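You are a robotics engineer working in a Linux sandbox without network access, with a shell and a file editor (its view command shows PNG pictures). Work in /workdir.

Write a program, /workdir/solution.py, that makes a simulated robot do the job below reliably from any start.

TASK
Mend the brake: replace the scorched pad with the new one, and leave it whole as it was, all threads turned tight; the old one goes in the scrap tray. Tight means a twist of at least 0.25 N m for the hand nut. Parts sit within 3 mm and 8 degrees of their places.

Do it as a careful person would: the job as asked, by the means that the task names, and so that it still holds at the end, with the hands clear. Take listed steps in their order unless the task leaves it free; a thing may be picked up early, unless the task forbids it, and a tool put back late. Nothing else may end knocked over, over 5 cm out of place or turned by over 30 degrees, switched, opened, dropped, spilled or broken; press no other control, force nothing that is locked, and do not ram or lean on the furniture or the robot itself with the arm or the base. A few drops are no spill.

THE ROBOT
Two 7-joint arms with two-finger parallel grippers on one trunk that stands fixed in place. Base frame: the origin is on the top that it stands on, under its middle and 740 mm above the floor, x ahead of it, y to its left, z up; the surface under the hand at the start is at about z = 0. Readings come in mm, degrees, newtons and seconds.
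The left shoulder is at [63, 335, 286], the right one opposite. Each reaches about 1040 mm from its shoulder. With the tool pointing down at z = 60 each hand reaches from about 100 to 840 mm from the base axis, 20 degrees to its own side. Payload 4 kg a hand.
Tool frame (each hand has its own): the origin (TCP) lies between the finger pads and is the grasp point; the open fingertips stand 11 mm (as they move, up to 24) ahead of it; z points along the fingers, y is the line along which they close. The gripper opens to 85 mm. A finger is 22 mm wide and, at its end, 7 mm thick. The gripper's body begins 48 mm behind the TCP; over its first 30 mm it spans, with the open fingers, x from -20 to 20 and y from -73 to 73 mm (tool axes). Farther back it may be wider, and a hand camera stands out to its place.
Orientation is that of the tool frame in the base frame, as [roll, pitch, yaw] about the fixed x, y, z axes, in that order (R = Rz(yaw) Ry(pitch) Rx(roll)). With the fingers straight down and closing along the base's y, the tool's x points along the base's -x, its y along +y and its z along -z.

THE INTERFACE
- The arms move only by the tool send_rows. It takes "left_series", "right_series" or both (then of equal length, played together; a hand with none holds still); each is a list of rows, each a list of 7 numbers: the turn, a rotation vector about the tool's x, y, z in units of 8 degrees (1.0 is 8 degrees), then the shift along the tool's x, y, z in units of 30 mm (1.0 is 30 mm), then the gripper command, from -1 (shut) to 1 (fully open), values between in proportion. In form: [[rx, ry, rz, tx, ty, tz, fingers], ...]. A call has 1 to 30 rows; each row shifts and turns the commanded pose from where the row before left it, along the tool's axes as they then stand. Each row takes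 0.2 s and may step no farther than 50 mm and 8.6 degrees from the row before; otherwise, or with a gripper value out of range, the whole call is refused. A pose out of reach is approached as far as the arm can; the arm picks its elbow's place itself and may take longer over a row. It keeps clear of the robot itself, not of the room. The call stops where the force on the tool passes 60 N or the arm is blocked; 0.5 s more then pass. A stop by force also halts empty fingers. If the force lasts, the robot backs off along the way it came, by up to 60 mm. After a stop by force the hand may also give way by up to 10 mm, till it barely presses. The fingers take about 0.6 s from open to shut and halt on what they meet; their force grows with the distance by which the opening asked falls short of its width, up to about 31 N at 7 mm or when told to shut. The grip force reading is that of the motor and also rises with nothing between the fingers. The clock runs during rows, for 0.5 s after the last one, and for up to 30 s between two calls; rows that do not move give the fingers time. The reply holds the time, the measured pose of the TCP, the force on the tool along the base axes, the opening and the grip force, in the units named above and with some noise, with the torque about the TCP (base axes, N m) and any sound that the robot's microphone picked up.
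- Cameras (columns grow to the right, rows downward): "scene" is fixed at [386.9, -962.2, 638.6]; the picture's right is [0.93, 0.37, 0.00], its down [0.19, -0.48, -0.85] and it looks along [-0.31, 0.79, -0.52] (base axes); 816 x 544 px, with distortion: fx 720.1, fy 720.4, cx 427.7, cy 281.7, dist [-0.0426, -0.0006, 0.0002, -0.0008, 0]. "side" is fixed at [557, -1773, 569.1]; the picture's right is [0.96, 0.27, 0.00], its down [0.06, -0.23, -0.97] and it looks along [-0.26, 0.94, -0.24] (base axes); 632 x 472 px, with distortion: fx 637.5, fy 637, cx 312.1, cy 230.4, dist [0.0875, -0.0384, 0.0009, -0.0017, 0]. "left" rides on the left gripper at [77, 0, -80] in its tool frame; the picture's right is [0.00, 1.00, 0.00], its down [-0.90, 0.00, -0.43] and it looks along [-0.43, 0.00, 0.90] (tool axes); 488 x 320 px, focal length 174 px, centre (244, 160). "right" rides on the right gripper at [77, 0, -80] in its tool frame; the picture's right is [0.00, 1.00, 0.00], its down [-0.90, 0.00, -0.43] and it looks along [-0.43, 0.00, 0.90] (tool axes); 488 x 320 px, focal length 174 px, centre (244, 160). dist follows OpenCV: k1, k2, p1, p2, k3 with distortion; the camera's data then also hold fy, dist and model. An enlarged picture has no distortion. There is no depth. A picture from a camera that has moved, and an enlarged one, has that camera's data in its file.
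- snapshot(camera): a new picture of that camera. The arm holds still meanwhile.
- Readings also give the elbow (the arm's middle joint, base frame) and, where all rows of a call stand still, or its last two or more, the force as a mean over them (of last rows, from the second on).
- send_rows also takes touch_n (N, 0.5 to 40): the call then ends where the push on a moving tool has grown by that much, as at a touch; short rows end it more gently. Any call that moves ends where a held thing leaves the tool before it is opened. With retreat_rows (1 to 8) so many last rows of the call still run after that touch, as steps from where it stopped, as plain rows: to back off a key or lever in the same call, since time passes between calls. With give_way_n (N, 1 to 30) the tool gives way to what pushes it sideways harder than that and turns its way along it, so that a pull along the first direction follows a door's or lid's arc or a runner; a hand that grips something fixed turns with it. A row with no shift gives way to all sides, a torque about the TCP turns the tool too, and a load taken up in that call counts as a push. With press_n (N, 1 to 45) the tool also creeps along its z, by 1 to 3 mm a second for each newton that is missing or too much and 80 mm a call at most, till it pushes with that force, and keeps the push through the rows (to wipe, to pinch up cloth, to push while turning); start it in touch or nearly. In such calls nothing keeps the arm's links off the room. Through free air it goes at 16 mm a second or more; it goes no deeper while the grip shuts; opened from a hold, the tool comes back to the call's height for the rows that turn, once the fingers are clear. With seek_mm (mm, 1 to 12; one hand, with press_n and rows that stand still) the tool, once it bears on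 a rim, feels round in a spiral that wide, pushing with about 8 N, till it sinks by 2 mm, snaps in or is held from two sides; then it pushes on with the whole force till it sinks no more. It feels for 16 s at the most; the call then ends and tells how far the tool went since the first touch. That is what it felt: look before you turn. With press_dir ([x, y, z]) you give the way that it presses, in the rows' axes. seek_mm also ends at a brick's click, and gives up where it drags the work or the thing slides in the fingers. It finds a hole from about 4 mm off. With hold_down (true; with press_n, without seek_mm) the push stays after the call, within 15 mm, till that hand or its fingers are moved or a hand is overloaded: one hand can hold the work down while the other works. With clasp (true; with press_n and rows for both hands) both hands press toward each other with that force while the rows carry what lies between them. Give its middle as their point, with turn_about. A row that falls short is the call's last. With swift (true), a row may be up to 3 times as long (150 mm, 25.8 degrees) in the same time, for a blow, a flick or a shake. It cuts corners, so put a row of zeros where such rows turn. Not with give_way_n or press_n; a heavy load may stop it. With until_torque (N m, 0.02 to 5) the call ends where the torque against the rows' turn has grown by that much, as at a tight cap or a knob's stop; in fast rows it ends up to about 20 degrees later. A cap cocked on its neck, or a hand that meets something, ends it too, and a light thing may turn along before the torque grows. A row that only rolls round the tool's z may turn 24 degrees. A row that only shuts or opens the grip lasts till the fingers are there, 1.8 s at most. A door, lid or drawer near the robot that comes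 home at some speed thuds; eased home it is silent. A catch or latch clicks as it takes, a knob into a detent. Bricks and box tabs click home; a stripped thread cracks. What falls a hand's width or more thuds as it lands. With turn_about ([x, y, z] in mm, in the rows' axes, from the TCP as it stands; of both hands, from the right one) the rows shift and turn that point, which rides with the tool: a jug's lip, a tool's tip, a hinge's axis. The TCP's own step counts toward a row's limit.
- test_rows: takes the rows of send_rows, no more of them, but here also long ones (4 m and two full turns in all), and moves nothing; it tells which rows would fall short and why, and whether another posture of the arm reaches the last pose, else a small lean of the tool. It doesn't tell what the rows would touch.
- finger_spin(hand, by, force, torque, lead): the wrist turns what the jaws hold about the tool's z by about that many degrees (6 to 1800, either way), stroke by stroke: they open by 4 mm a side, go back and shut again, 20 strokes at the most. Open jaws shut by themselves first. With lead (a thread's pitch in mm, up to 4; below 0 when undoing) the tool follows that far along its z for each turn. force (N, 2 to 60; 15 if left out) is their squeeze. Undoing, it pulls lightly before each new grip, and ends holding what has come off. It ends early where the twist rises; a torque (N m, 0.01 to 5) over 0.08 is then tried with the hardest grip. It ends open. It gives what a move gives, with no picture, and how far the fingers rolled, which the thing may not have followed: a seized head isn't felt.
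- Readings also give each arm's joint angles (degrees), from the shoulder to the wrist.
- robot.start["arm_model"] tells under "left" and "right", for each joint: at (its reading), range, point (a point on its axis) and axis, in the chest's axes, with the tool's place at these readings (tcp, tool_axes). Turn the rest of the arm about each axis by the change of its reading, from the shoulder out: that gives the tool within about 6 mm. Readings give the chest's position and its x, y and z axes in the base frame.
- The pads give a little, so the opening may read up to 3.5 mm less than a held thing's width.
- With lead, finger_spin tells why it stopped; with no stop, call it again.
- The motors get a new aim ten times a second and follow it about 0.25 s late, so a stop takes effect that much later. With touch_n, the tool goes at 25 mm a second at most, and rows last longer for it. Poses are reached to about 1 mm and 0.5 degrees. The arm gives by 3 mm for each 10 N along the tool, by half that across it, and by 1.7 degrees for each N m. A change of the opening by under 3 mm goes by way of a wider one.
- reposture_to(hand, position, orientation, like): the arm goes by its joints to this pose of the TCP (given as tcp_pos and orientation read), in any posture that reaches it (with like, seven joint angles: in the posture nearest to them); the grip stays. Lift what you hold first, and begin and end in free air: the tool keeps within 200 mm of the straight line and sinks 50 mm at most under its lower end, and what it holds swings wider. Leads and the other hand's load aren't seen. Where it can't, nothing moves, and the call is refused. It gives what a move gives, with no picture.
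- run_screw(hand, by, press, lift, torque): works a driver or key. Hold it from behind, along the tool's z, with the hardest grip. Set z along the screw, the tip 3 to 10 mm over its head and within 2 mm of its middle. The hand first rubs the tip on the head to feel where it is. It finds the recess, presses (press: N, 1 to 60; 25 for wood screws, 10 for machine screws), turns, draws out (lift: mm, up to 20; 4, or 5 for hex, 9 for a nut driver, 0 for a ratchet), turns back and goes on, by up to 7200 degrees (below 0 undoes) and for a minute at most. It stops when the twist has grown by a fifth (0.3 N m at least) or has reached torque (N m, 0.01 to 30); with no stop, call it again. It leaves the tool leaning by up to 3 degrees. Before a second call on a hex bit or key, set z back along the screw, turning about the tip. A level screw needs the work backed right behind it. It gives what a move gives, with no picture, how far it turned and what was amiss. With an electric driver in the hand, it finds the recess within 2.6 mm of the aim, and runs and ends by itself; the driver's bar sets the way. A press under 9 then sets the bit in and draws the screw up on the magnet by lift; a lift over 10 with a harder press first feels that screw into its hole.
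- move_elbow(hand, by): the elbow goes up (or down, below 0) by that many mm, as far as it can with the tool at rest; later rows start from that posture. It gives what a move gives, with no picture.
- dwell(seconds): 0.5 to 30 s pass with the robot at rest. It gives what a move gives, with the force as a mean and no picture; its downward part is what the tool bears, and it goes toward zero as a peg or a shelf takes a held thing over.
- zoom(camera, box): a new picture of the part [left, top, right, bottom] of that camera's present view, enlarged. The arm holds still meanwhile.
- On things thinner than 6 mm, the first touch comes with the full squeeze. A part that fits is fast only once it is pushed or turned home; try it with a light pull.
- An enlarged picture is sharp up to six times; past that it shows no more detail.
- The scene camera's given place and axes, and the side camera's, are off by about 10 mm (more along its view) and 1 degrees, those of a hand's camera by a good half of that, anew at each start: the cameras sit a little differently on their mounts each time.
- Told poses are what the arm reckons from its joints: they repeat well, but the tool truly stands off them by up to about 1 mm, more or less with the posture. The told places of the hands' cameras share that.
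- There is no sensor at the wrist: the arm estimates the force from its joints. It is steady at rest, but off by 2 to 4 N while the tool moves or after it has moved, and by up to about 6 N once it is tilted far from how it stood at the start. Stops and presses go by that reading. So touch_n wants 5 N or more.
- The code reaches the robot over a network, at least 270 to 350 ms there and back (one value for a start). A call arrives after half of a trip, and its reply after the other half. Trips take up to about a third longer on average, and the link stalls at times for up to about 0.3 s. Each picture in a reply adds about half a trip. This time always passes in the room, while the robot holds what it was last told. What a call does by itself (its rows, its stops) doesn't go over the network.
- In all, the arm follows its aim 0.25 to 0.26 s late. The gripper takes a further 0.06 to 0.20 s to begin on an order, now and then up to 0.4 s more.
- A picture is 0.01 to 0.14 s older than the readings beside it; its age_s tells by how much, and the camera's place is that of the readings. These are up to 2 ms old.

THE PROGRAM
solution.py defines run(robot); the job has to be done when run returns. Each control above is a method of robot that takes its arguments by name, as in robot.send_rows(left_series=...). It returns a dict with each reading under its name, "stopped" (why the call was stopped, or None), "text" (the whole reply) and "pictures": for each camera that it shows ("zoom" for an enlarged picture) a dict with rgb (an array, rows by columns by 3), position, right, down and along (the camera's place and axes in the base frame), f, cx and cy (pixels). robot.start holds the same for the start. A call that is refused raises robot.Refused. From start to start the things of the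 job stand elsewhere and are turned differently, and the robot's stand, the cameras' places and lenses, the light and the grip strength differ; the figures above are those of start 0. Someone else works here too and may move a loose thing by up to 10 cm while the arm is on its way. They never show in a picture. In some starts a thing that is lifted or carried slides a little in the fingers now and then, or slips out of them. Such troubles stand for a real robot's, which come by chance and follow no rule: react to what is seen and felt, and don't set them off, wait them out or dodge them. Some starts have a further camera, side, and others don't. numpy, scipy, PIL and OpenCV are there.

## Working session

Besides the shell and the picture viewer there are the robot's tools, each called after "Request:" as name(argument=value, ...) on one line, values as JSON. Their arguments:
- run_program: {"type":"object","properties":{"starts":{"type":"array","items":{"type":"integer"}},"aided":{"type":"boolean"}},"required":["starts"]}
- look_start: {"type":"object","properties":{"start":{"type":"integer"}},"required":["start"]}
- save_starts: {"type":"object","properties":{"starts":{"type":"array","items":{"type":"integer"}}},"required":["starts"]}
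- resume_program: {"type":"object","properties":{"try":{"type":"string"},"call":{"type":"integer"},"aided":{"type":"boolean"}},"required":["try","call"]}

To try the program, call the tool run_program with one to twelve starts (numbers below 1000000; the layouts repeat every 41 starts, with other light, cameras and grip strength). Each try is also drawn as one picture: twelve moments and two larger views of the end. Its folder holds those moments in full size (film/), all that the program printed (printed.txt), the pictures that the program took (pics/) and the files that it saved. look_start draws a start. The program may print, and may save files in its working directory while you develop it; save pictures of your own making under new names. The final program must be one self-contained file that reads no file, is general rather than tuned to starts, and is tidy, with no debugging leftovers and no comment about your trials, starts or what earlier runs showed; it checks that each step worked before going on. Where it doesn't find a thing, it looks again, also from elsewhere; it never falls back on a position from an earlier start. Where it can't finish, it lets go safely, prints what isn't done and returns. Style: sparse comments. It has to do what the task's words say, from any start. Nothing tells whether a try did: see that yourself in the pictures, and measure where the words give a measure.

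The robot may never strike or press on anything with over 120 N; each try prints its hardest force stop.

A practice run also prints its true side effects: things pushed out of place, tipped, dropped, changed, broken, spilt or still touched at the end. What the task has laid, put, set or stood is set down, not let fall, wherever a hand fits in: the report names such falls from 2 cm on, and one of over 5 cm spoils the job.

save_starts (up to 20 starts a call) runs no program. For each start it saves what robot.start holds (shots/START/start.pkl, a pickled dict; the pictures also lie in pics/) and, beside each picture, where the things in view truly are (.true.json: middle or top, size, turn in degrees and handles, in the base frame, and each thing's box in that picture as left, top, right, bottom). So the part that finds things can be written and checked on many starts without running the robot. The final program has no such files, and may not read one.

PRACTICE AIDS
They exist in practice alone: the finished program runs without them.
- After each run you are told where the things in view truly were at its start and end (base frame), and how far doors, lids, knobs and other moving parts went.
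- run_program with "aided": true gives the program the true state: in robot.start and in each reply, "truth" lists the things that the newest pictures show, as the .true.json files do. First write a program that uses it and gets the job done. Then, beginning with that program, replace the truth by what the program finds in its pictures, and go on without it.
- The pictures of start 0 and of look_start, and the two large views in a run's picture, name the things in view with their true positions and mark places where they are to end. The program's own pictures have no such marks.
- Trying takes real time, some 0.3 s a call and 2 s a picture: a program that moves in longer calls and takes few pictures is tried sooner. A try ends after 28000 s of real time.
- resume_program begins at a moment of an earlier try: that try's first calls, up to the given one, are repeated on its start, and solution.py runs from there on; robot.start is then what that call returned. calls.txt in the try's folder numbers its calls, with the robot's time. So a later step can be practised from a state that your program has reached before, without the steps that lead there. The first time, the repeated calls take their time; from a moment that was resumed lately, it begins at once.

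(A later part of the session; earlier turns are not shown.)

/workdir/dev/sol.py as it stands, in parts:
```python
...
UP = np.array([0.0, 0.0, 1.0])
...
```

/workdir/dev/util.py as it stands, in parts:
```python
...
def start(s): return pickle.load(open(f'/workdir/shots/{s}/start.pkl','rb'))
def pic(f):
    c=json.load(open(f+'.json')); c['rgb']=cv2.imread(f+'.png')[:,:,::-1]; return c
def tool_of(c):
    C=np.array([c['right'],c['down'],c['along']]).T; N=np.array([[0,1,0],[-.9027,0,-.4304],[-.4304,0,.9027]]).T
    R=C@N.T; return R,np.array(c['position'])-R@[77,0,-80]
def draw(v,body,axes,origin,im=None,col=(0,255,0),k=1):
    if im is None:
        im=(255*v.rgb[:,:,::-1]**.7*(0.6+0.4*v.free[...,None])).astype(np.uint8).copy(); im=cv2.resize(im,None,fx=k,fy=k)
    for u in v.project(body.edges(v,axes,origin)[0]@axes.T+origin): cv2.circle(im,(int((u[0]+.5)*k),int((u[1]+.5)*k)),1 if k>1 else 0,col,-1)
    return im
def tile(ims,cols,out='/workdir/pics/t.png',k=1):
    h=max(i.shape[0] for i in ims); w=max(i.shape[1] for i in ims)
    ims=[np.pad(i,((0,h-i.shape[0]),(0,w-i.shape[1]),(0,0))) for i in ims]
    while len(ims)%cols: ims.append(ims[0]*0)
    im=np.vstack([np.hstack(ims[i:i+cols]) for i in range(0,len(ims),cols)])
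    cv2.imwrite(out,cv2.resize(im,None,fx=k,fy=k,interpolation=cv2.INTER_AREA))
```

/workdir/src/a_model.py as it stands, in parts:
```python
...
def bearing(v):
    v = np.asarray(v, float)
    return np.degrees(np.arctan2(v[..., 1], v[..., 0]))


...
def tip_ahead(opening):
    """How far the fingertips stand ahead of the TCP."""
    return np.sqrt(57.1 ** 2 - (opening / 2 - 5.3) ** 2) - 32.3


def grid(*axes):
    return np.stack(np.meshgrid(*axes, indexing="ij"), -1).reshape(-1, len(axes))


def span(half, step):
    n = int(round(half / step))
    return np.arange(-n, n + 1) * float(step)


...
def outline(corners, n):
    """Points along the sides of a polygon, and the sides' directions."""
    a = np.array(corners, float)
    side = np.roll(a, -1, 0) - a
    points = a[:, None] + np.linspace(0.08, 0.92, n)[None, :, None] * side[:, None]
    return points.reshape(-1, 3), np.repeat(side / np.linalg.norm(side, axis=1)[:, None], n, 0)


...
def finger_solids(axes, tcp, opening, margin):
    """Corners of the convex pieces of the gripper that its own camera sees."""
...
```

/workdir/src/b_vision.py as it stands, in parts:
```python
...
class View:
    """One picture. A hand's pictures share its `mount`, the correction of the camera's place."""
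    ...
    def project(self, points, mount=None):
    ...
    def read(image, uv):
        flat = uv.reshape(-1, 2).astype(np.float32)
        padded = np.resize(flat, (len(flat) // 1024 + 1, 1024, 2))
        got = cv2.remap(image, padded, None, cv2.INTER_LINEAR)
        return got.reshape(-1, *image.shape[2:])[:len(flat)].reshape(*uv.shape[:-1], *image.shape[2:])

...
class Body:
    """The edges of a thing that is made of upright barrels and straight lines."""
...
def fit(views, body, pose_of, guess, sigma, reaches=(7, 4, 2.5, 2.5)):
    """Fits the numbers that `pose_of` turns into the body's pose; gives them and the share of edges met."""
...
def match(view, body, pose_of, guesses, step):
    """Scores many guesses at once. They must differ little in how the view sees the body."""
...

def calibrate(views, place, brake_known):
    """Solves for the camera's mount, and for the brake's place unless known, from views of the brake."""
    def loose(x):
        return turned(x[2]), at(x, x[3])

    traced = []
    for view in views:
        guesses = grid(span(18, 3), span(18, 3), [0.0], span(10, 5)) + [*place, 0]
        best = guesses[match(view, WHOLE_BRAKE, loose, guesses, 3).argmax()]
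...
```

View /workdir/pics/t.png

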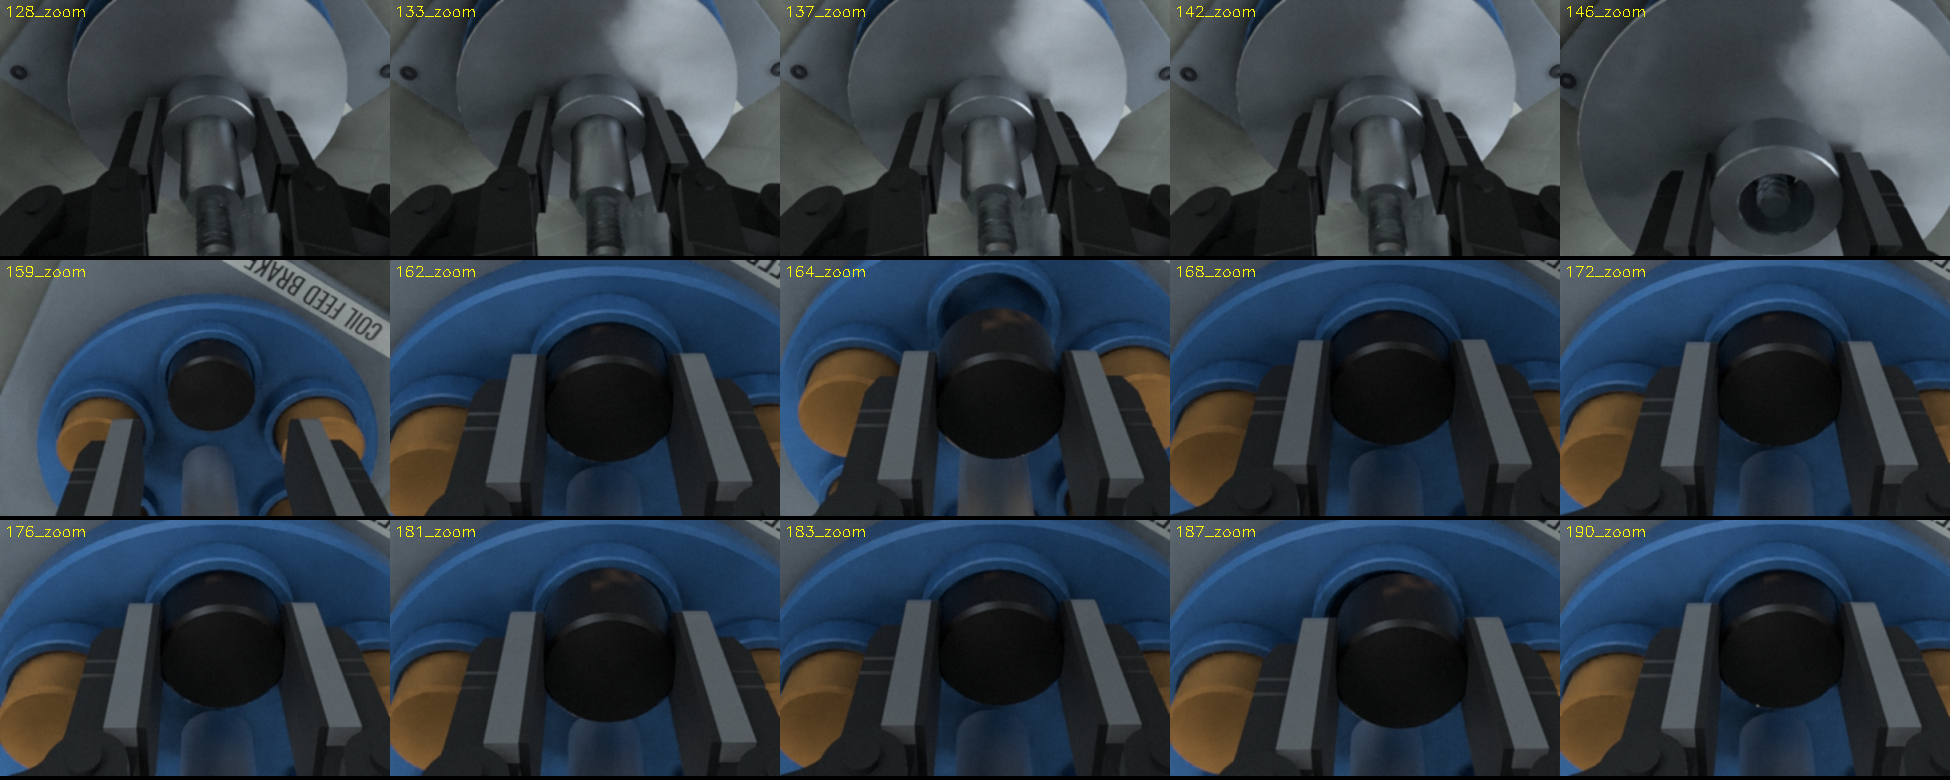

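```bash
cd /workdir && grep -n "move\[ 200.8 -325.3  150\|move\[ 212.2 -282.8  150. \] t 245\|move\[ 200.8 -325.3   90" runs/011_start4/printed.txt | cut -c1-700; sed -n 1,2p runs/008_start4/printed.txt | cut -c1-300; grep -h "would fall\|reach" runs/00[5-9]*/printed.txt | cut -c1-600 | head -20
```

```text
27:move[ 212.2 -282.8  150. ] t 245.7 [211.3, -282.8, 148.7] [-179.9, 0.0, -0.2] F [2.3, 0.1, 0.4] T [-0.07, 0.36, -0.1] w 54.0 0.0 q [91.5, 54.9, 39.6, 55.9, -32.1, 78.5, -58.8] None []
28:move[ 200.8 -325.3  150. ] t 251.8 [205.7, -304.6, 149.3] [-179.9, 0.2, -52.7] F [0.7, -0.5, 1.1] T [0.07, 0.1, -0.02] w 54.0 0.0 q [58.5, 69.5, -72.8, 45.8, 63.6, 92.8, -49.1] None ['left hand out of reach, approached as far as the arm can: row 8 (row 8: the arm would meet the other arm; short by 3.0 mm and 7.0 degrees)']
30:move[ 200.8 -325.3   90. ] t 255.7 [201.1, -325.2, 89.8] [179.9, -0.1, -104.9] F [1.3, -0.2, 0.4] T [0.1, 0.03, -0.04] w 37.9 0.0 q [60.3, 75.9, -74.5, 43.7, 69.1, 89.8, 2.8] None []
move[ 300 -620  350] t 1.9 [299.7, -620.6, 349.5] [180.0, -0.1, -179.9] F [-0.3, 0.0, -0.3] T [-0.04, -0.07, 0.06] w 85.2 0.1 q [1.1, 14.1, 66.7, 90.3, -12.9, 84.2, -113.7] None []
move[450 -60 380] t 3.0 [449.8, -60.0, 379.9] [179.9, 0.0, -179.9] F [2.5, 0.6, 0.3] T [-0.02, 0.32, 0.05] w 85.2 0.1 q [44.8, 35.3, -0.4, 43.6, 0.3, 101.1, 134.9] None []
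{'stopped': None, 'text': "right hand would fall short: row 3 (row 3: the arm would meet the robot's body; short by 171.0 mm and 0.0 degrees; another posture of the arm reaches the last pose)", 'right hand would fall short': "row 3 (row 3: the arm would meet the robot's body; short by 171.0 mm and 0.0 degrees; another posture of the arm reaches the last pose)", 'truth': [{'name': 'new pad', 'centre': [368.0, -346.0, 10.0], 'size': [28.0, 28.0, 20.0], 'yaw': 86.0, 'tilt': 0, 'foot_top_z': [0.0, 20.0]}, {'name': 'pad', 'centre': [243.0, -314.0, 32.0], 'size': [28.0, 28.0, 20.0], 'yaw': -45.0, 't
move[  95. -160.  155.] t 197.6 [177.1, -245.9, 154.4] [179.8, -0.1, -119.1] F [1.1, 0.6, -4.4] T [-0.12, 0.04, 0.02] w 36.0 31.2 q [94.4, 47.5, 33.6, 68.3, -25.7, 71.4, 57.7] None ['left hand out of reach, approached as far as the arm can: row 2 (row 2: the arm would meet the other arm; short by 17.0 mm and 0.0 degrees)']
move[  95. -160.   38.] t 198.6 [174.7, -243.8, 150.9] [179.8, -0.1, -119.2] F [1.4, -0.6, -5.4] T [0.09, 0.06, -0.04] w 36.0 31.2 q [94.8, 47.3, 33.5, 69.4, -25.7, 70.5, 57.7] None ['left hand out of reach, approached as far as the arm can: row 1 (row 1: the arm would meet the other arm; short by 28.0 mm and 0.0 degrees)']
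move[  95. -160.   90.] t 214.8 [175.2, -243.3, 151.1] [179.8, -0.1, -119.1] F [0.5, -0.2, 1.1] T [-0.02, -0.04, 0.01] w 54.0 0.1 q [94.7, 47.3, 33.4, 69.4, -25.7, 70.5, 57.7] None ['left hand out of reach, approached as far as the arm can: row 1 (row 1: the arm would meet the other arm; short by 33.0 mm and 0.0 degrees)']
move[  95. -160.  150.] t 216.5 [175.2, -243.3, 151.1] [179.8, -0.1, -119.1] F [0.7, 0.0, 1.1] T [-0.07, -0.03, -0.01] w 54.0 0.2 q [94.7, 47.3, 33.4, 69.4, -25.7, 70.5, 57.7] None ['left hand out of reach, approached as far as the arm can: row 1 (row 1: the arm would meet the other arm; short by 39.0 mm and 0.0 degrees)']
move[  95. -160.  155.] t 203.6 [188.1, -257.0, 154.6] [179.9, 0.1, -119.1] F [-0.1, -0.2, -6.0] T [0.18, 0.33, -0.19] w 36.1 30.8 q [94.5, 50.1, 37.5, 64.6, -28.9, 74.3, 59.4] None ['left hand out of reach, approached as far as the arm can: row 2 (row 2: the arm would meet the other arm; short by 33.0 mm and 0.0 degrees)']
move[  95. -160.   38.] t 204.6 [188.1, -257.0, 155.0] [179.9, 0.1, -119.1] F [0.4, -0.3, -6.0] T [0.15, 0.35, -0.05] w 36.1 31.0 q [94.5, 50.0, 37.5, 64.6, -28.9, 74.2, 59.4] None ['left hand out of reach, approached as far as the arm can: row 1 (row 1: the arm would meet the other arm; short by 36.0 mm and 0.0 degrees)']
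move[  95. -160.   27.] t 208.4 [188.1, -257.0, 154.9] [179.9, 0.1, -119.1] F [0.9, 0.7, -5.7] T [0.11, 0.3, -0.07] w 36.1 31.3 q [94.5, 50.0, 37.5, 64.6, -28.9, 74.2, 59.4] None ['left hand out of reach, approached as far as the arm can: row 1 (row 1: the arm would meet the other arm; short by 3.0 mm and 0.0 degrees)']
move[  95. -160.   90.] t 210.7 [188.1, -257.0, 154.6] [179.9, 0.1, -119.1] F [-0.1, 0.4, -0.9] T [0.03, 0.0, 0.15] w 54.0 0.1 q [94.5, 50.0, 37.5, 64.6, -28.9, 74.2, 59.4] None ['left hand out of reach, approached as far as the arm can: row 1 (row 1: the arm would meet the other arm; short by 37.0 mm and 0.0 degrees)']
move[  95. -160.  150.] t 212.3 [188.1, -257.1, 154.7] [179.9, 0.1, -119.1] F [-0.8, 0.2, -1.4] T [-0.03, -0.02, 0.18] w 54.0 0.0 q [94.5, 50.0, 37.5, 64.6, -28.9, 74.2, 59.4] None ['left hand out of reach, approached as far as the arm can: row 1 (row 1: the arm would meet the other arm; short by 34.0 mm and 0.0 degrees)']
move[ 200 -140  290] t 40.7 [200.2, -139.7, 289.8] [-179.8, -39.1, 149.9] F [1.0, -0.6, -0.5] T [0.14, 0.27, 0.1] w 85.1 0.0 q [50.4, 56.2, -38.2, 39.8, 1.3, 117.5, 128.8] None ['left hand out of reach, approached as far as the arm can: row 6 (row 6: joint 6 at its end (1 is at the shoulder); short by 0.0 mm and 6.0 degrees)', 'hardest press of base, trunk or arm so far: 34 N', 'stops so far: 2']
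```

View /workdir/runs/011_start4/film.png

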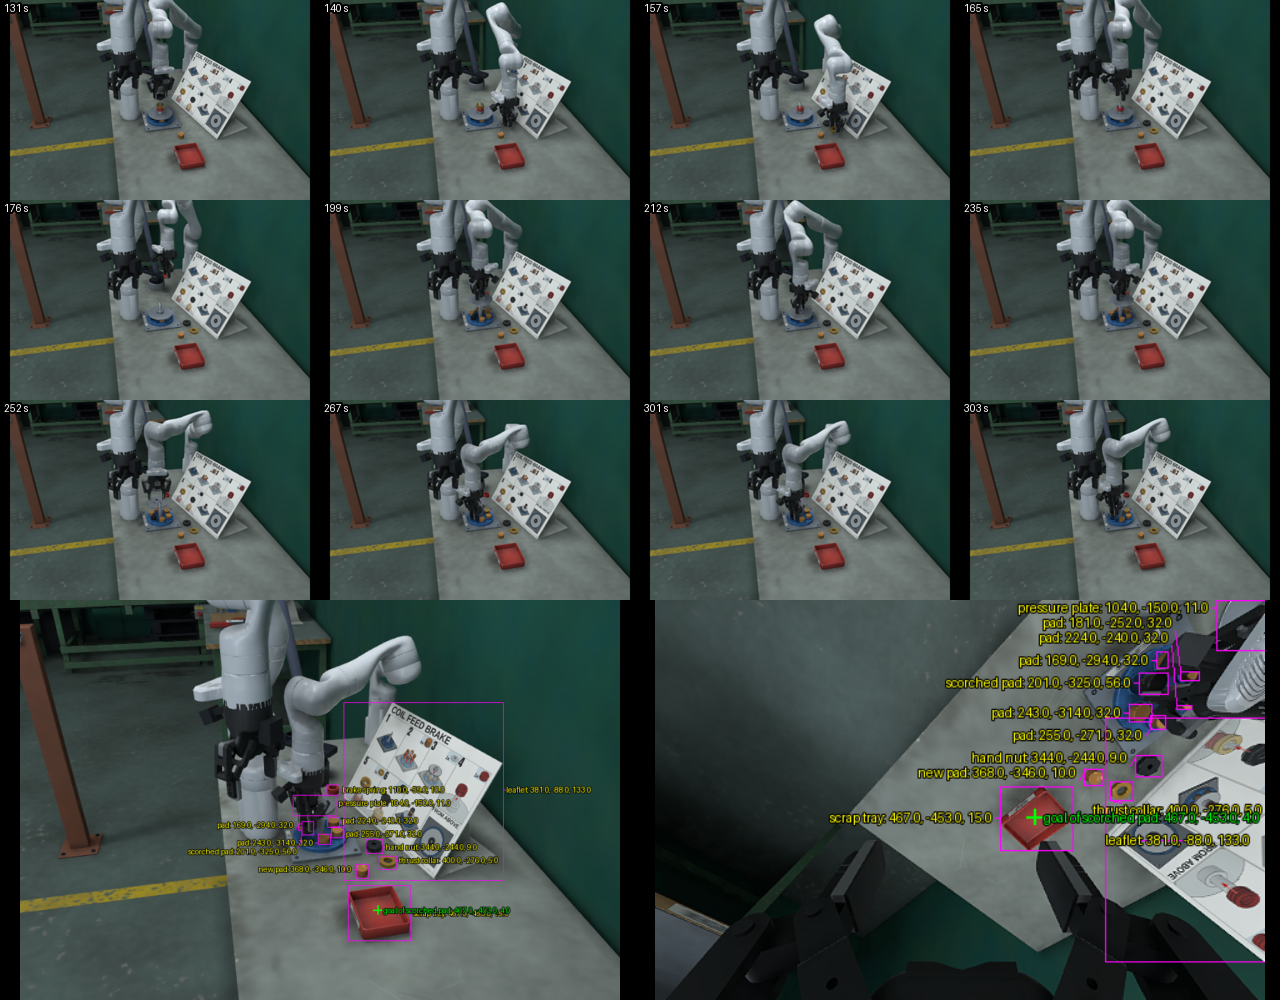

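```bash
cd /workdir/dev && cat > t_f.py <<'E'
from util import *
ims=[]
for s in range(8):
    for h in ('left','right'):
        c=start(s)['pictures'][h]; im=c['rgb'][:,:,::-1]
        ims.append(cv2.resize((255*(im[170:320,94:394]/255)**.6).astype(np.uint8),None,fx=1.6,fy=1.6,interpolation=cv2.INTER_CUBIC))
tile(ims,4)
E
python t_f.py
```

```text
(no output)
```

View /workdir/pics/t.png

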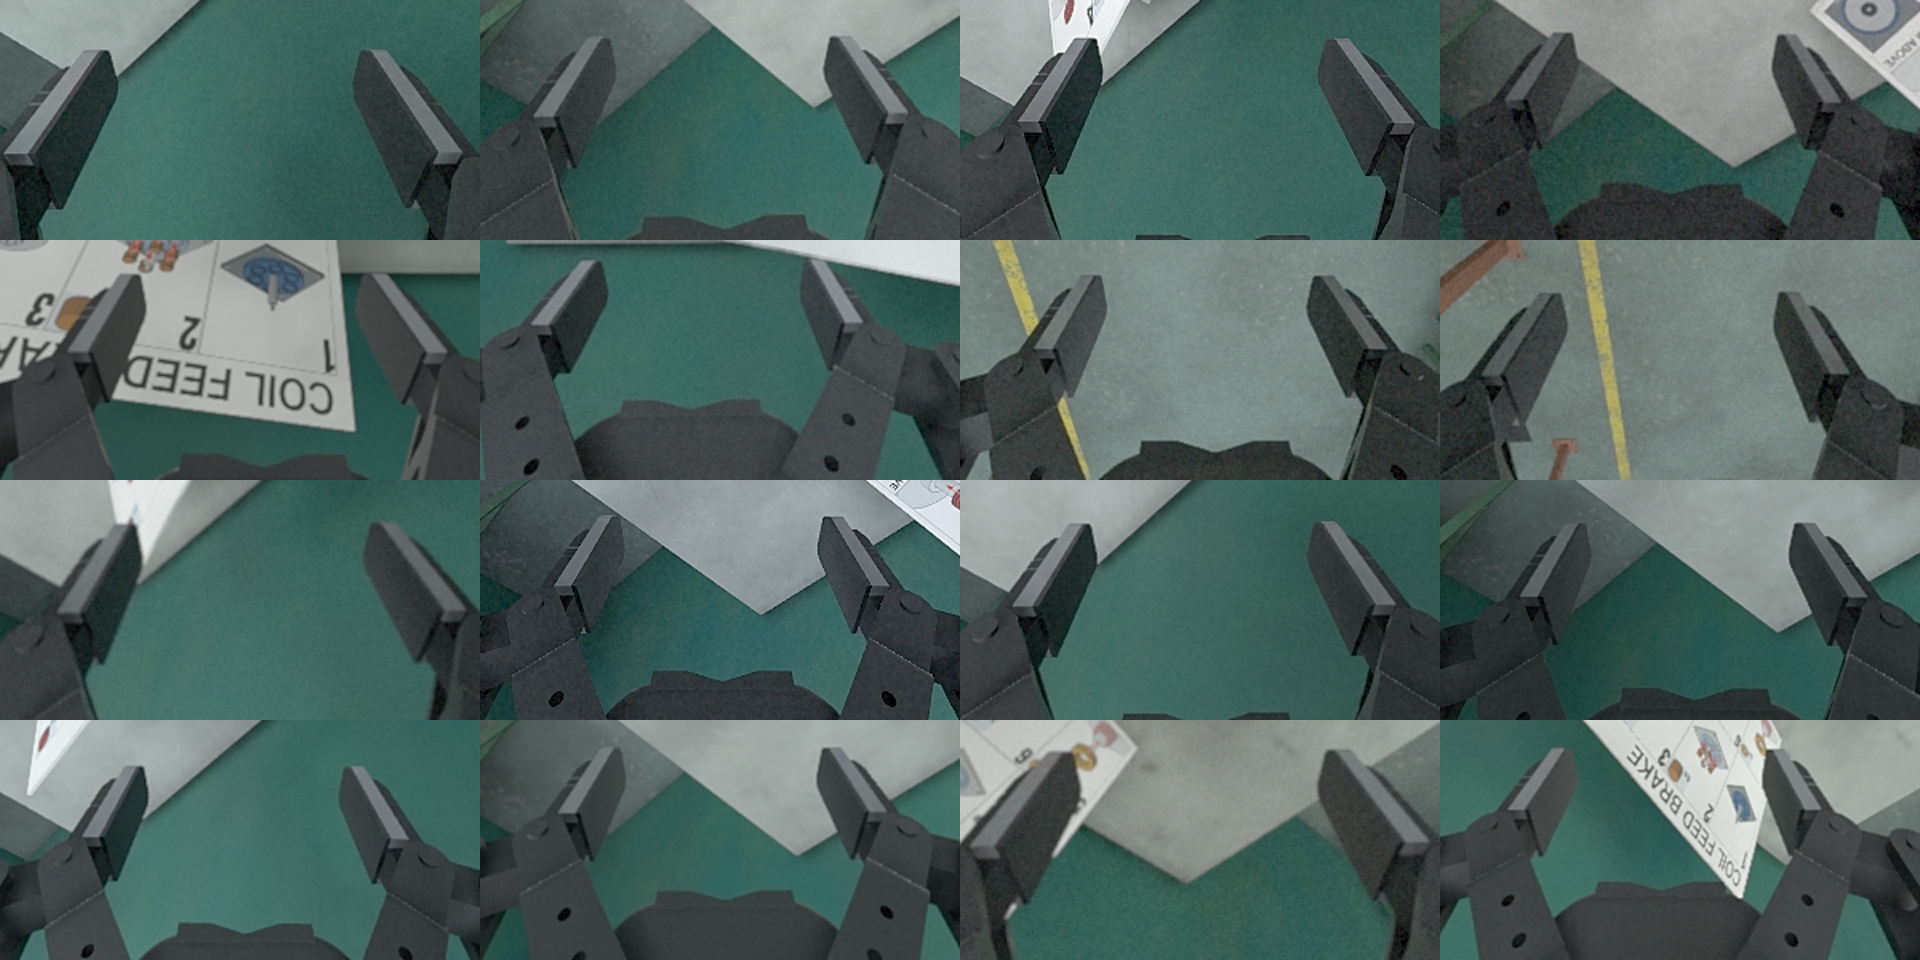

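```bash
cd /workdir/dev && cat > t_f.py <<'E'
from util import *
for s in range(10):
    for h in ('left','right'):
        d=start(s); c=d['pictures'][h]; R=Rotation.from_euler('xyz',d[h+'_orientation'],degrees=True).as_matrix()
        print(s,h,R.T@(np.array(c['position'])-d[h+'_tcp_pos']),np.round(R.T@c['along']*100,1),c['f'],c['cx'],c['cy'],c['rgb'].shape,d[h+'_gripper_width'])
E
python t_f.py
```

```text
0 left [ 77.9  -0.  -80.1] [-43.    0.   90.3] 173.5 244.0 160.0 (320, 488, 3) 85.1
0 right [ 77.8  -0.  -81.5] [-43.    0.1  90.3] 173.5 244.0 160.0 (320, 488, 3) 85.1
1 left [ 77.1   0.7 -80.2] [-43.1  -0.2  90.2] 173.5 244.0 160.0 (320, 488, 3) 85.2
1 right [ 76.6   0.8 -81. ] [-43.1  -0.2  90.3] 173.5 244.0 160.0 (320, 488, 3) 85.2
2 left [ 77.3   0.4 -79.9] [-43.   -0.   90.3] 173.5 244.0 160.0 (320, 488, 3) 85.1
2 right [ 77.1   0.6 -80.8] [-43.1  -0.1  90.3] 173.5 244.0 160.0 (320, 488, 3) 85.1
3 left [ 76.1  -0.3 -79.9] [-43.   -0.1  90.3] 173.5 244.0 160.0 (320, 488, 3) 85.1
3 right [ 76.3   0.2 -81.2] [-43.   -0.   90.3] 173.5 244.0 160.0 (320, 488, 3) 85.1
4 left [ 76.8  -1.  -80.4] [-43.    0.1  90.3] 173.5 244.0 160.0 (320, 488, 3) 85.2
4 right [ 77.1  -0.7 -81.4] [-43.   -0.   90.3] 173.5 244.0 160.0 (320, 488, 3) 85.2
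5 left [ 76.2  -0.3 -80.1] [-43.1  -0.1  90.2] 173.5 244.0 160.0 (320, 488, 3) 85.1
5 right [ 76.5  -0.2 -81.1] [-43.1  -0.2  90.2] 173.5 244.0 160.0 (320, 488, 3) 85.1
6 left [ 76.1   0.4 -80.3] [-43.    0.1  90.3] 173.5 244.0 160.0 (320, 488, 3) 85.1
6 right [ 76.1   0.4 -81.5] [-42.9   0.1  90.3] 173.5 244.0 160.0 (320, 488, 3) 85.1
7 left [ 76.5   0.6 -80.2] [-42.8   0.3  90.4] 173.5 244.0 160.0 (320, 488, 3) 85.1
7 right [ 76.4   0.8 -81. ] [-43.    0.2  90.3] 173.5 244.0 160.0 (320, 488, 3) 85.1
8 left [ 75.9   0.7 -80.1] [-42.8  -0.1  90.4] 173.5 244.0 160.0 (320, 488, 3) 85.1
8 right [ 76.3   0.2 -81.4] [-42.9   0.1  90.3] 173.5 244.0 160.0 (320, 488, 3) 85.1
9 left [ 77.8  -0.2 -80.3] [-43.   -0.1  90.3] 173.5 244.0 160.0 (320, 488, 3) 85.2
9 right [ 77.9  -0.1 -81.4] [-42.9  -0.2  90.3] 173.5 244.0 160.0 (320, 488, 3) 85.2
```

```bash
cd /workdir/dev && cat > t_f.py <<'E'
from util import *
import re
for run in ('011_start4','008_start45'):
    L=open(f'/workdir/runs/{run}/printed.txt').read().split('\n'); P=[]
    for l in L:
        m=re.search(r' t ([\d.]+) (\[[^]]*\]) (\[[^]]*\])',l)
        if m: P.append((np.array(eval(m[2])),Rotation.from_euler('xyz',eval(m[3]),degrees=True).as_matrix()))
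    for f in sorted(glob.glob(f'/workdir/runs/{run}/pics/*zoom.png'))[-22::2]:
        R,p=tool_of(pic(f[:-4])); k=min(P,key=lambda a:np.linalg.norm(a[0]-p)+100*np.linalg.norm(a[1]-R))
        print(run,f[-12:],p,round(bearing(R[:,0])),'diff base',p-k[0],Rotation.from_matrix(R@k[1].T).as_rotvec(degrees=True))
E
python t_f.py
```

```text
011_start4 128_zoom.png [ 212.2 -284.1   72.4] 0 diff base [-0.  -1.2  0.3] [-0.  0.  0.]
011_start4 137_zoom.png [ 211.7 -283.9   72.3] 1 diff base [ 0.1 -1.   0.2] [-0. -0.  0.]
011_start4 146_zoom.png [ 217.8 -284.1  121.5] 0 diff base [ 0.1 -1.   0.2] [ 0. -0. -0.]
011_start4 162_zoom.png [ 201.3 -326.5   57.2] -105 diff base [-0.1 -1.   0.3] [-0.  0. -0.]
011_start4 168_zoom.png [ 200.5 -326.7   57.2] -105 diff base [ 0.1 -1.1  0.1] [-0.  0.  0.]
011_start4 176_zoom.png [ 200.8 -325.6   57.2] -105 diff base [ 0.  -0.9  0.2] [ 0. -0. -0.]
011_start4 183_zoom.png [ 200.4 -326.5   57.2] -104 diff base [-0.  -0.8  0.1] [-0.  0.  0.]
011_start4 190_zoom.png [ 201.5 -325.6   57.1] -105 diff base [ 0.4 -0.8  0.3] [-0.   0.1  0. ]
008_start45 079_zoom.png [ 344.8 -245.1   32.2] -119 diff base [ 0.1 -0.7  0.1] [ 0.  0. -0.]
008_start45 087_zoom.png [ 211.8 -283.9  150.3] -119 diff base [-0.5 -0.8 -0. ] [ 0.   0.2 -0.1]
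008_start45 093_zoom.png [ 212.3 -283.4  149.1] -119 diff base [ 0.3 -1.3  0.4] [0. 0. 0.]
008_start45 101_zoom.png [ 400.8 -275.9   90.7] -119 diff base [ 0.6 -0.8  0.4] [-0.  0.  0.]
008_start45 108_zoom.png [ 212.3 -284.2   88.5] -119 diff base [ 0.  -1.1  0.1] [-0.  0. -0.]
008_start45 113_zoom.png [110.6 -61.7  33.9] -119 diff base [-0.1 -0.8  0.2] [ 0.  0. -0.]
008_start45 121_zoom.png [ 211.7 -283.7  148.8] -119 diff base [-0.1 -0.   0.3] [-0.2 -0.  -0.1]
008_start45 127_zoom.png [ 212.9 -283.5  155. ] -119 diff base [-0.3 -1.1  0.1] [-0.   0.  -0.1]
008_start45 137_zoom.png [ 187.9 -257.7  154.8] -119 diff base [-0.2 -0.6  0.1] [ 0. -0.  0.]
008_start45 141_zoom.png [ 212.1 -283.2  150.2] -119 diff base [-0.4 -0.4  0.3] [-0.1 -0.1 -0. ]
008_start45 147_zoom.png [  579.6 -1149.3   791.9] 113 diff base [ 278.5 -530.3  441.2] [ 43.7  65.3 -57.1]
```

```bash
cd /workdir/dev && cat > t_f.py <<'E'
from util import *
ims=[]
for run,s in (('008_start4',4),('008_start45',45)):
    st=start(s); bias=np.array(st['left_tcp_pos'])-tool_of(st['pictures']['left'])[1]; print(bias)
    d=f'/workdir/runs/{run}/pics/'; F=sorted(f[:-4] for f in glob.glob(d+'*zoom.png')); m=np.zeros(6)
    def V(f,w,mg=2):
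        c=pic(f); c['position']=c['position']+bias; return View(c,m,finger_solids(*tool_of(c),w,mg) if mg else None),tool_of(c)
    vs=[V(f,85,8)[0] for f in F[:3]]+[V(glob.glob(d+'005_left.png')[0][:-4],85,8)[0]]
    b=calibrate(vs,np.array([216,-280,-43.]),False); print(b,m)
    for f,w in ((d+'005_left',85.1),(F[8],37.9),(F[13],33.6),(F[4],40.8)):
        v,(R,p)=V(f,w,0)
        # rectify onto plane x=11
        ys=np.arange(-60,60,.125); zs=np.arange(32,-36,-.125)
        P=np.stack([11+0*ys[None]+0*zs[:,None],ys[None]+0*zs[:,None],zs[:,None]+0*ys[None]],-1)@R.T+p
        im=(255*cv2.remap(v.rgb,v.project(P).astype(np.float32),None,cv2.INTER_CUBIC).clip(0,1)[:,:,::-1]**.5).astype(np.uint8).copy()
        t=tip_ahead(w)
        for sg in (-1,1):
            for y in (w/2,w/2+7.5):
                for z in (t,t-37.5): cv2.drawMarker(im,(int((sg*y+60)*8),int((32-z)*8)),(0,255,0),0,14,1)
        ims.append(im)
tile([ims[i] for i in (0,4,1,5,2,7)],2)
E
python t_f.py
```

```text
[-0.2  0.9 -0.4]
[ 212.3 -282.8  -44.8] [-5.3  1.8  8.6 -0.1  0.2  0. ]
[ 0.2  1.  -0.4]
[ 212.1 -282.7  -45. ] [-4.6  0.5 -3.9  0.   0.2  0.1]
```

View /workdir/pics/t.png

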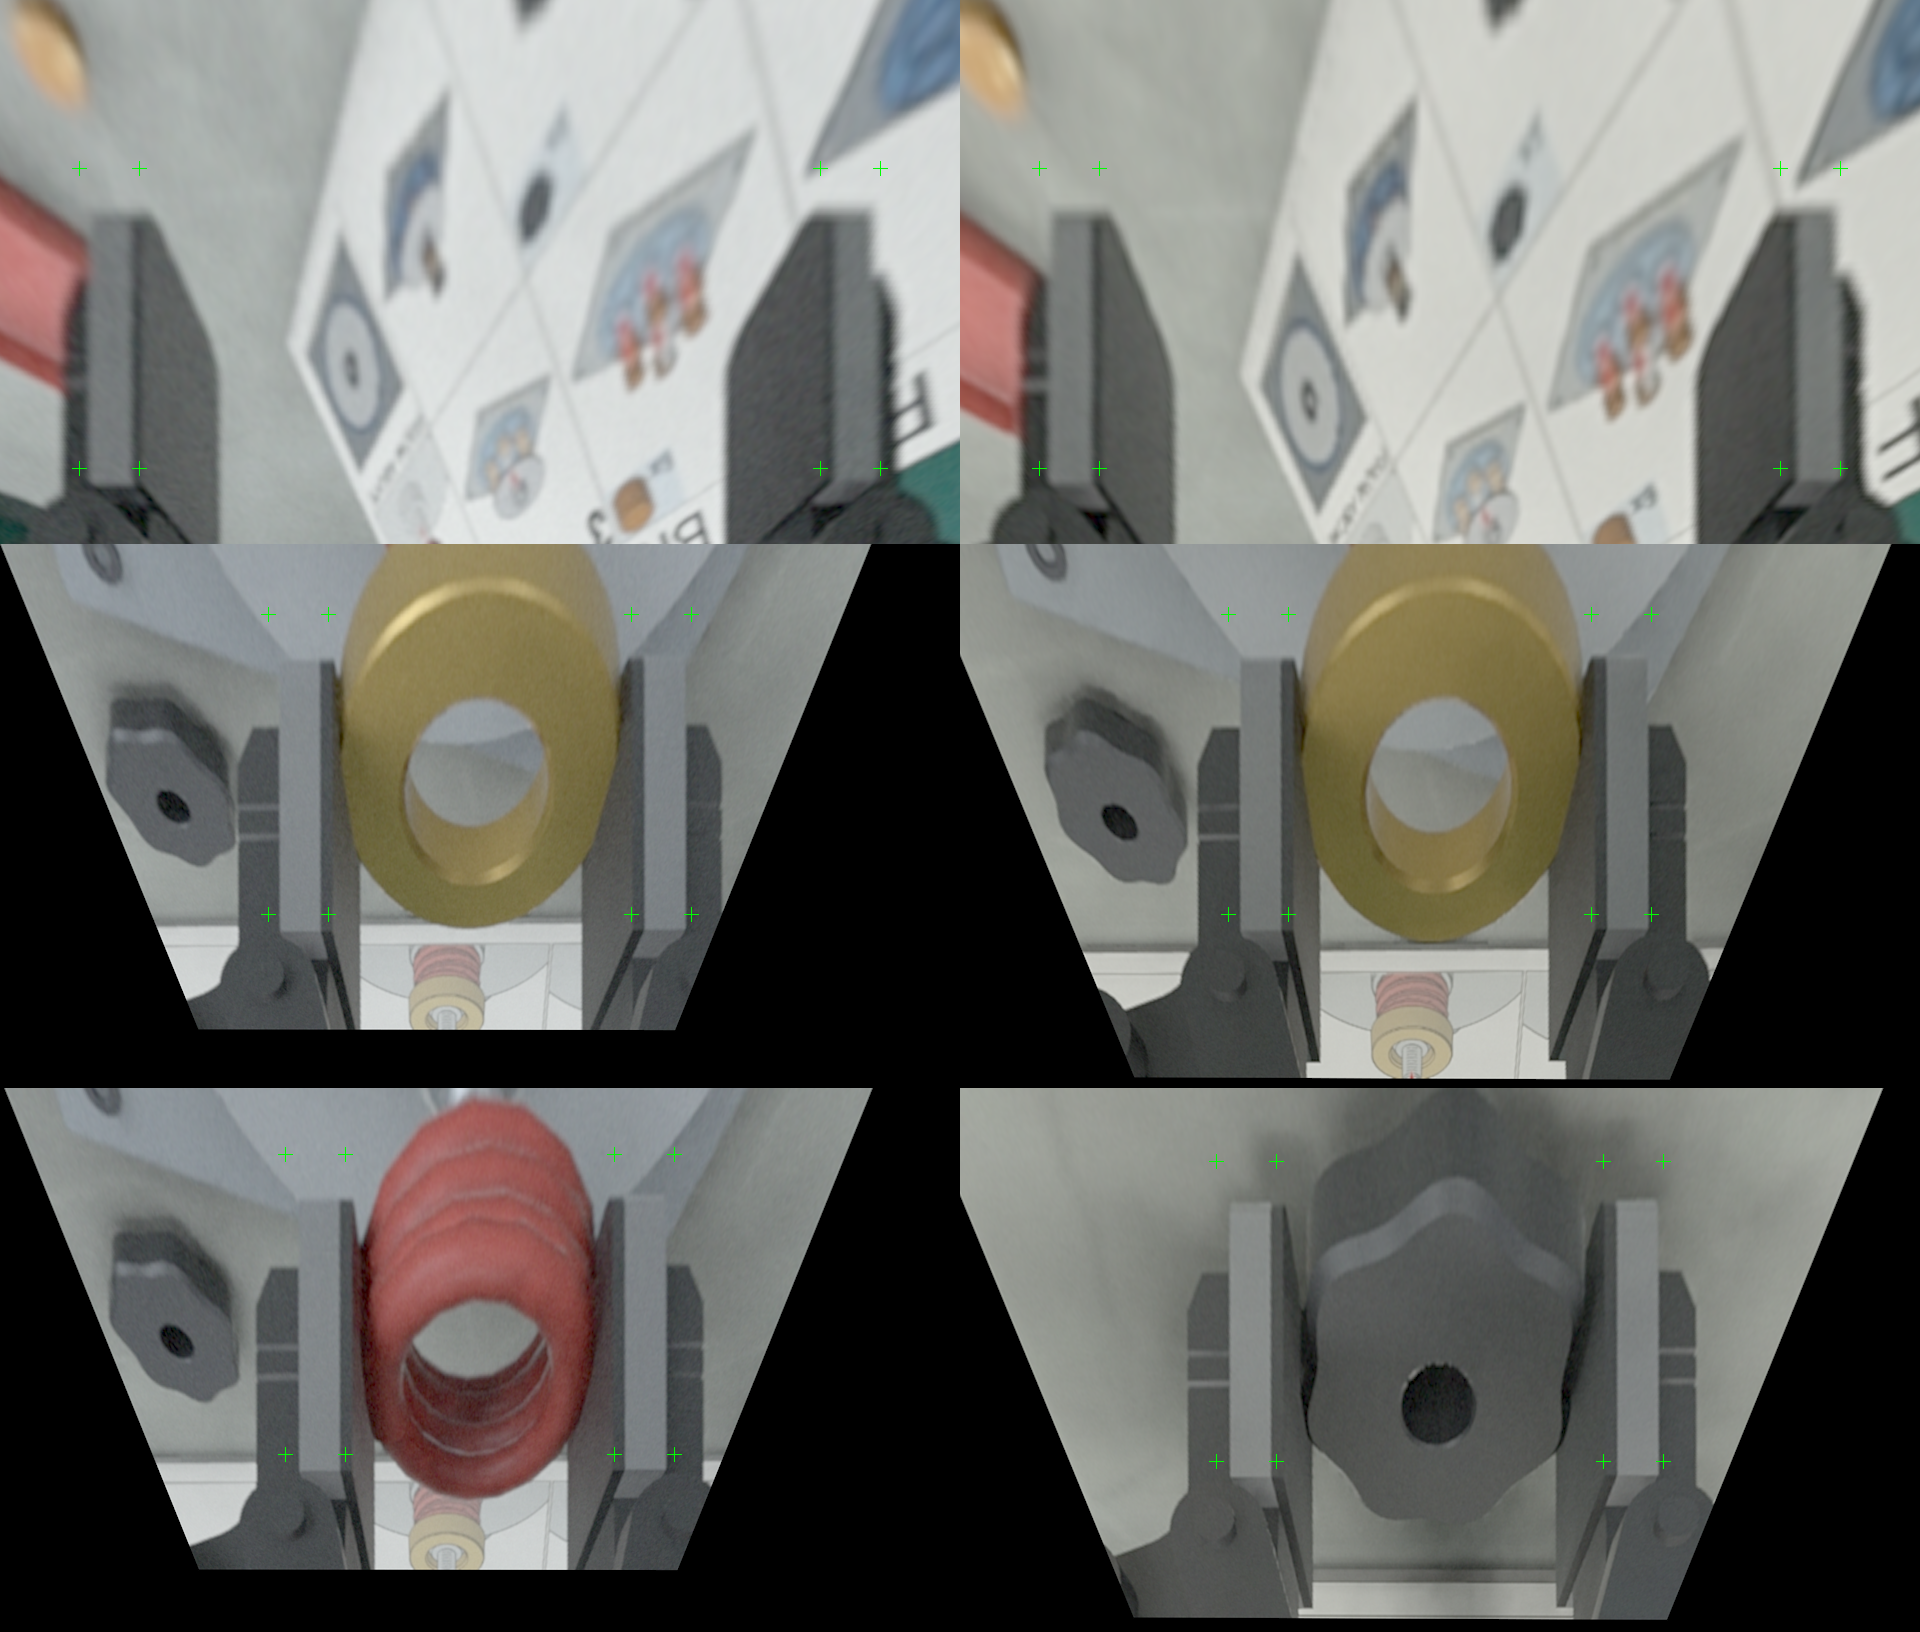

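```bash
cd /workdir && python - <<'E'
s=open('src/b_vision.py').read()
s=s.replace('''def calibrate(views, place, brake_known):''','''def finger_edges(opening):
    """The light side faces of the finger pads and the far edges of their inner faces, in the tool frame."""
    tip, lines = tip_ahead(opening), []
    for s in (-1, 1):
        inner, outer = s * (opening / 2 + 1.3), s * (opening / 2 + 6.45)
        lines.append(outline([(11, inner, tip - 5.6), (11, outer, tip - 5.6),
                              (11, outer, tip - 39.6), (11, inner, tip - 39.6)], 10))
        lines.append((grid([-11], [s * (opening / 2 + 0.8)], tip - np.linspace(8, 30, 8)), np.tile(UP, (8, 1))))
    return Body(lines=lines)


def mount_by_fingers(view, tool, opening):
    """The correction of a hand camera's place, from where it sees its own fingers; None if unsure."""
    eye, axes = view.told_at, view.told_axes

    def pose_of(m):
        back = axes @ Rotation.from_rotvec(m[3:], degrees=True).as_matrix().T @ axes.T if m[3:].any() else np.eye(3)
        return back @ tool[0], eye + back @ (tool[1] - eye - axes @ m[:3])

    body, best = finger_edges(opening), np.zeros(6)
    for half, step in ((18, 1.5), (3, 0.6)):
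        guesses = np.pad(grid(span(half, step), span(half, step), span(half * 1.2, 2 * step)), ((0, 0), (0, 3))) + best
        best = guesses[match(view, body, pose_of, guesses, step).argmax()]
    mount, met = fit([view], body, pose_of, best, np.array([9, 9, 9, 0.25, 0.25, 0.25]), (3, 2.5, 2.5))
    return mount,met


def calibrate(views, place, brake_known):''')
open('src/b_vision.py','w').write(s)
E
cd dev && cat > t_f.py <<'E'
from util import *
M=[]
for s in range(60):
    for h in ('left','right'):
        d=start(s); c=d['pictures'][h]; t0=time.time()
        m,met=mount_by_fingers(View(c,np.zeros(6)),tool_of(c),d[h+'_gripper_width']); M.append([s,*m,met*100])
        if s in(4,45) or met<0.85: print(s,h,m,round(met,2),round(time.time()-t0,2))
M=np.array(M); print(M.mean(0),M.std(0),abs(M).max(0))
E
python t_f.py
```

```text
4 left [-4.9  1.6  8.3 -0.3 -0.1  0.4] 1.0 0.22
4 right [-0.8  1.8 -6.3 -0.   0.2 -0.1] 0.91 0.23
15 right [-3.6  3.   4.2  0.   0.   0. ] 0.66 0.22
45 left [-3.9  0.6 -4.  -0.1 -0.2  0.6] 0.99 0.22
45 right [-0.6  2.8 -9.2  0.  -0.  -0. ] 0.98 0.22
[29.5 -0.3  0.8 -1.8  0.1 -0.  -0.  93.4] [17.3  3.8  3.7  6.2  0.5  0.5  0.4  4.2] [ 59.    9.4  13.6  15.8   1.5   1.4   0.9 100. ]
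```

```bash
cd /workdir/dev && cat > t_f.py <<'E'
from util import *
ims=[]
for s,h in ((15,'right'),(4,'right'),(3,'right'),(7,'left')):
    d=start(s); c=d['pictures'][h]; v=View(c,np.zeros(6))
    m,met=mount_by_fingers(v,tool_of(c),d[h+'_gripper_width']); v.mount[:]=m; print(m,met)
    ims.append(draw(v,finger_edges(85.1),*tool_of(c),k=3)[480:,270:1200])
tile(ims,2)
E
python t_f.py
```

```text
[-3.6  3.   4.2  0.   0.   0. ] 0.65625
[-0.8  1.8 -6.3 -0.   0.2 -0.1] 0.90625
[ 3.8 -1.5  0.7  0.8  0.2  0.2] 0.9895833333333334
[-0.   7.5 15.8 -0.1  0.2  0.4] 0.96875
```

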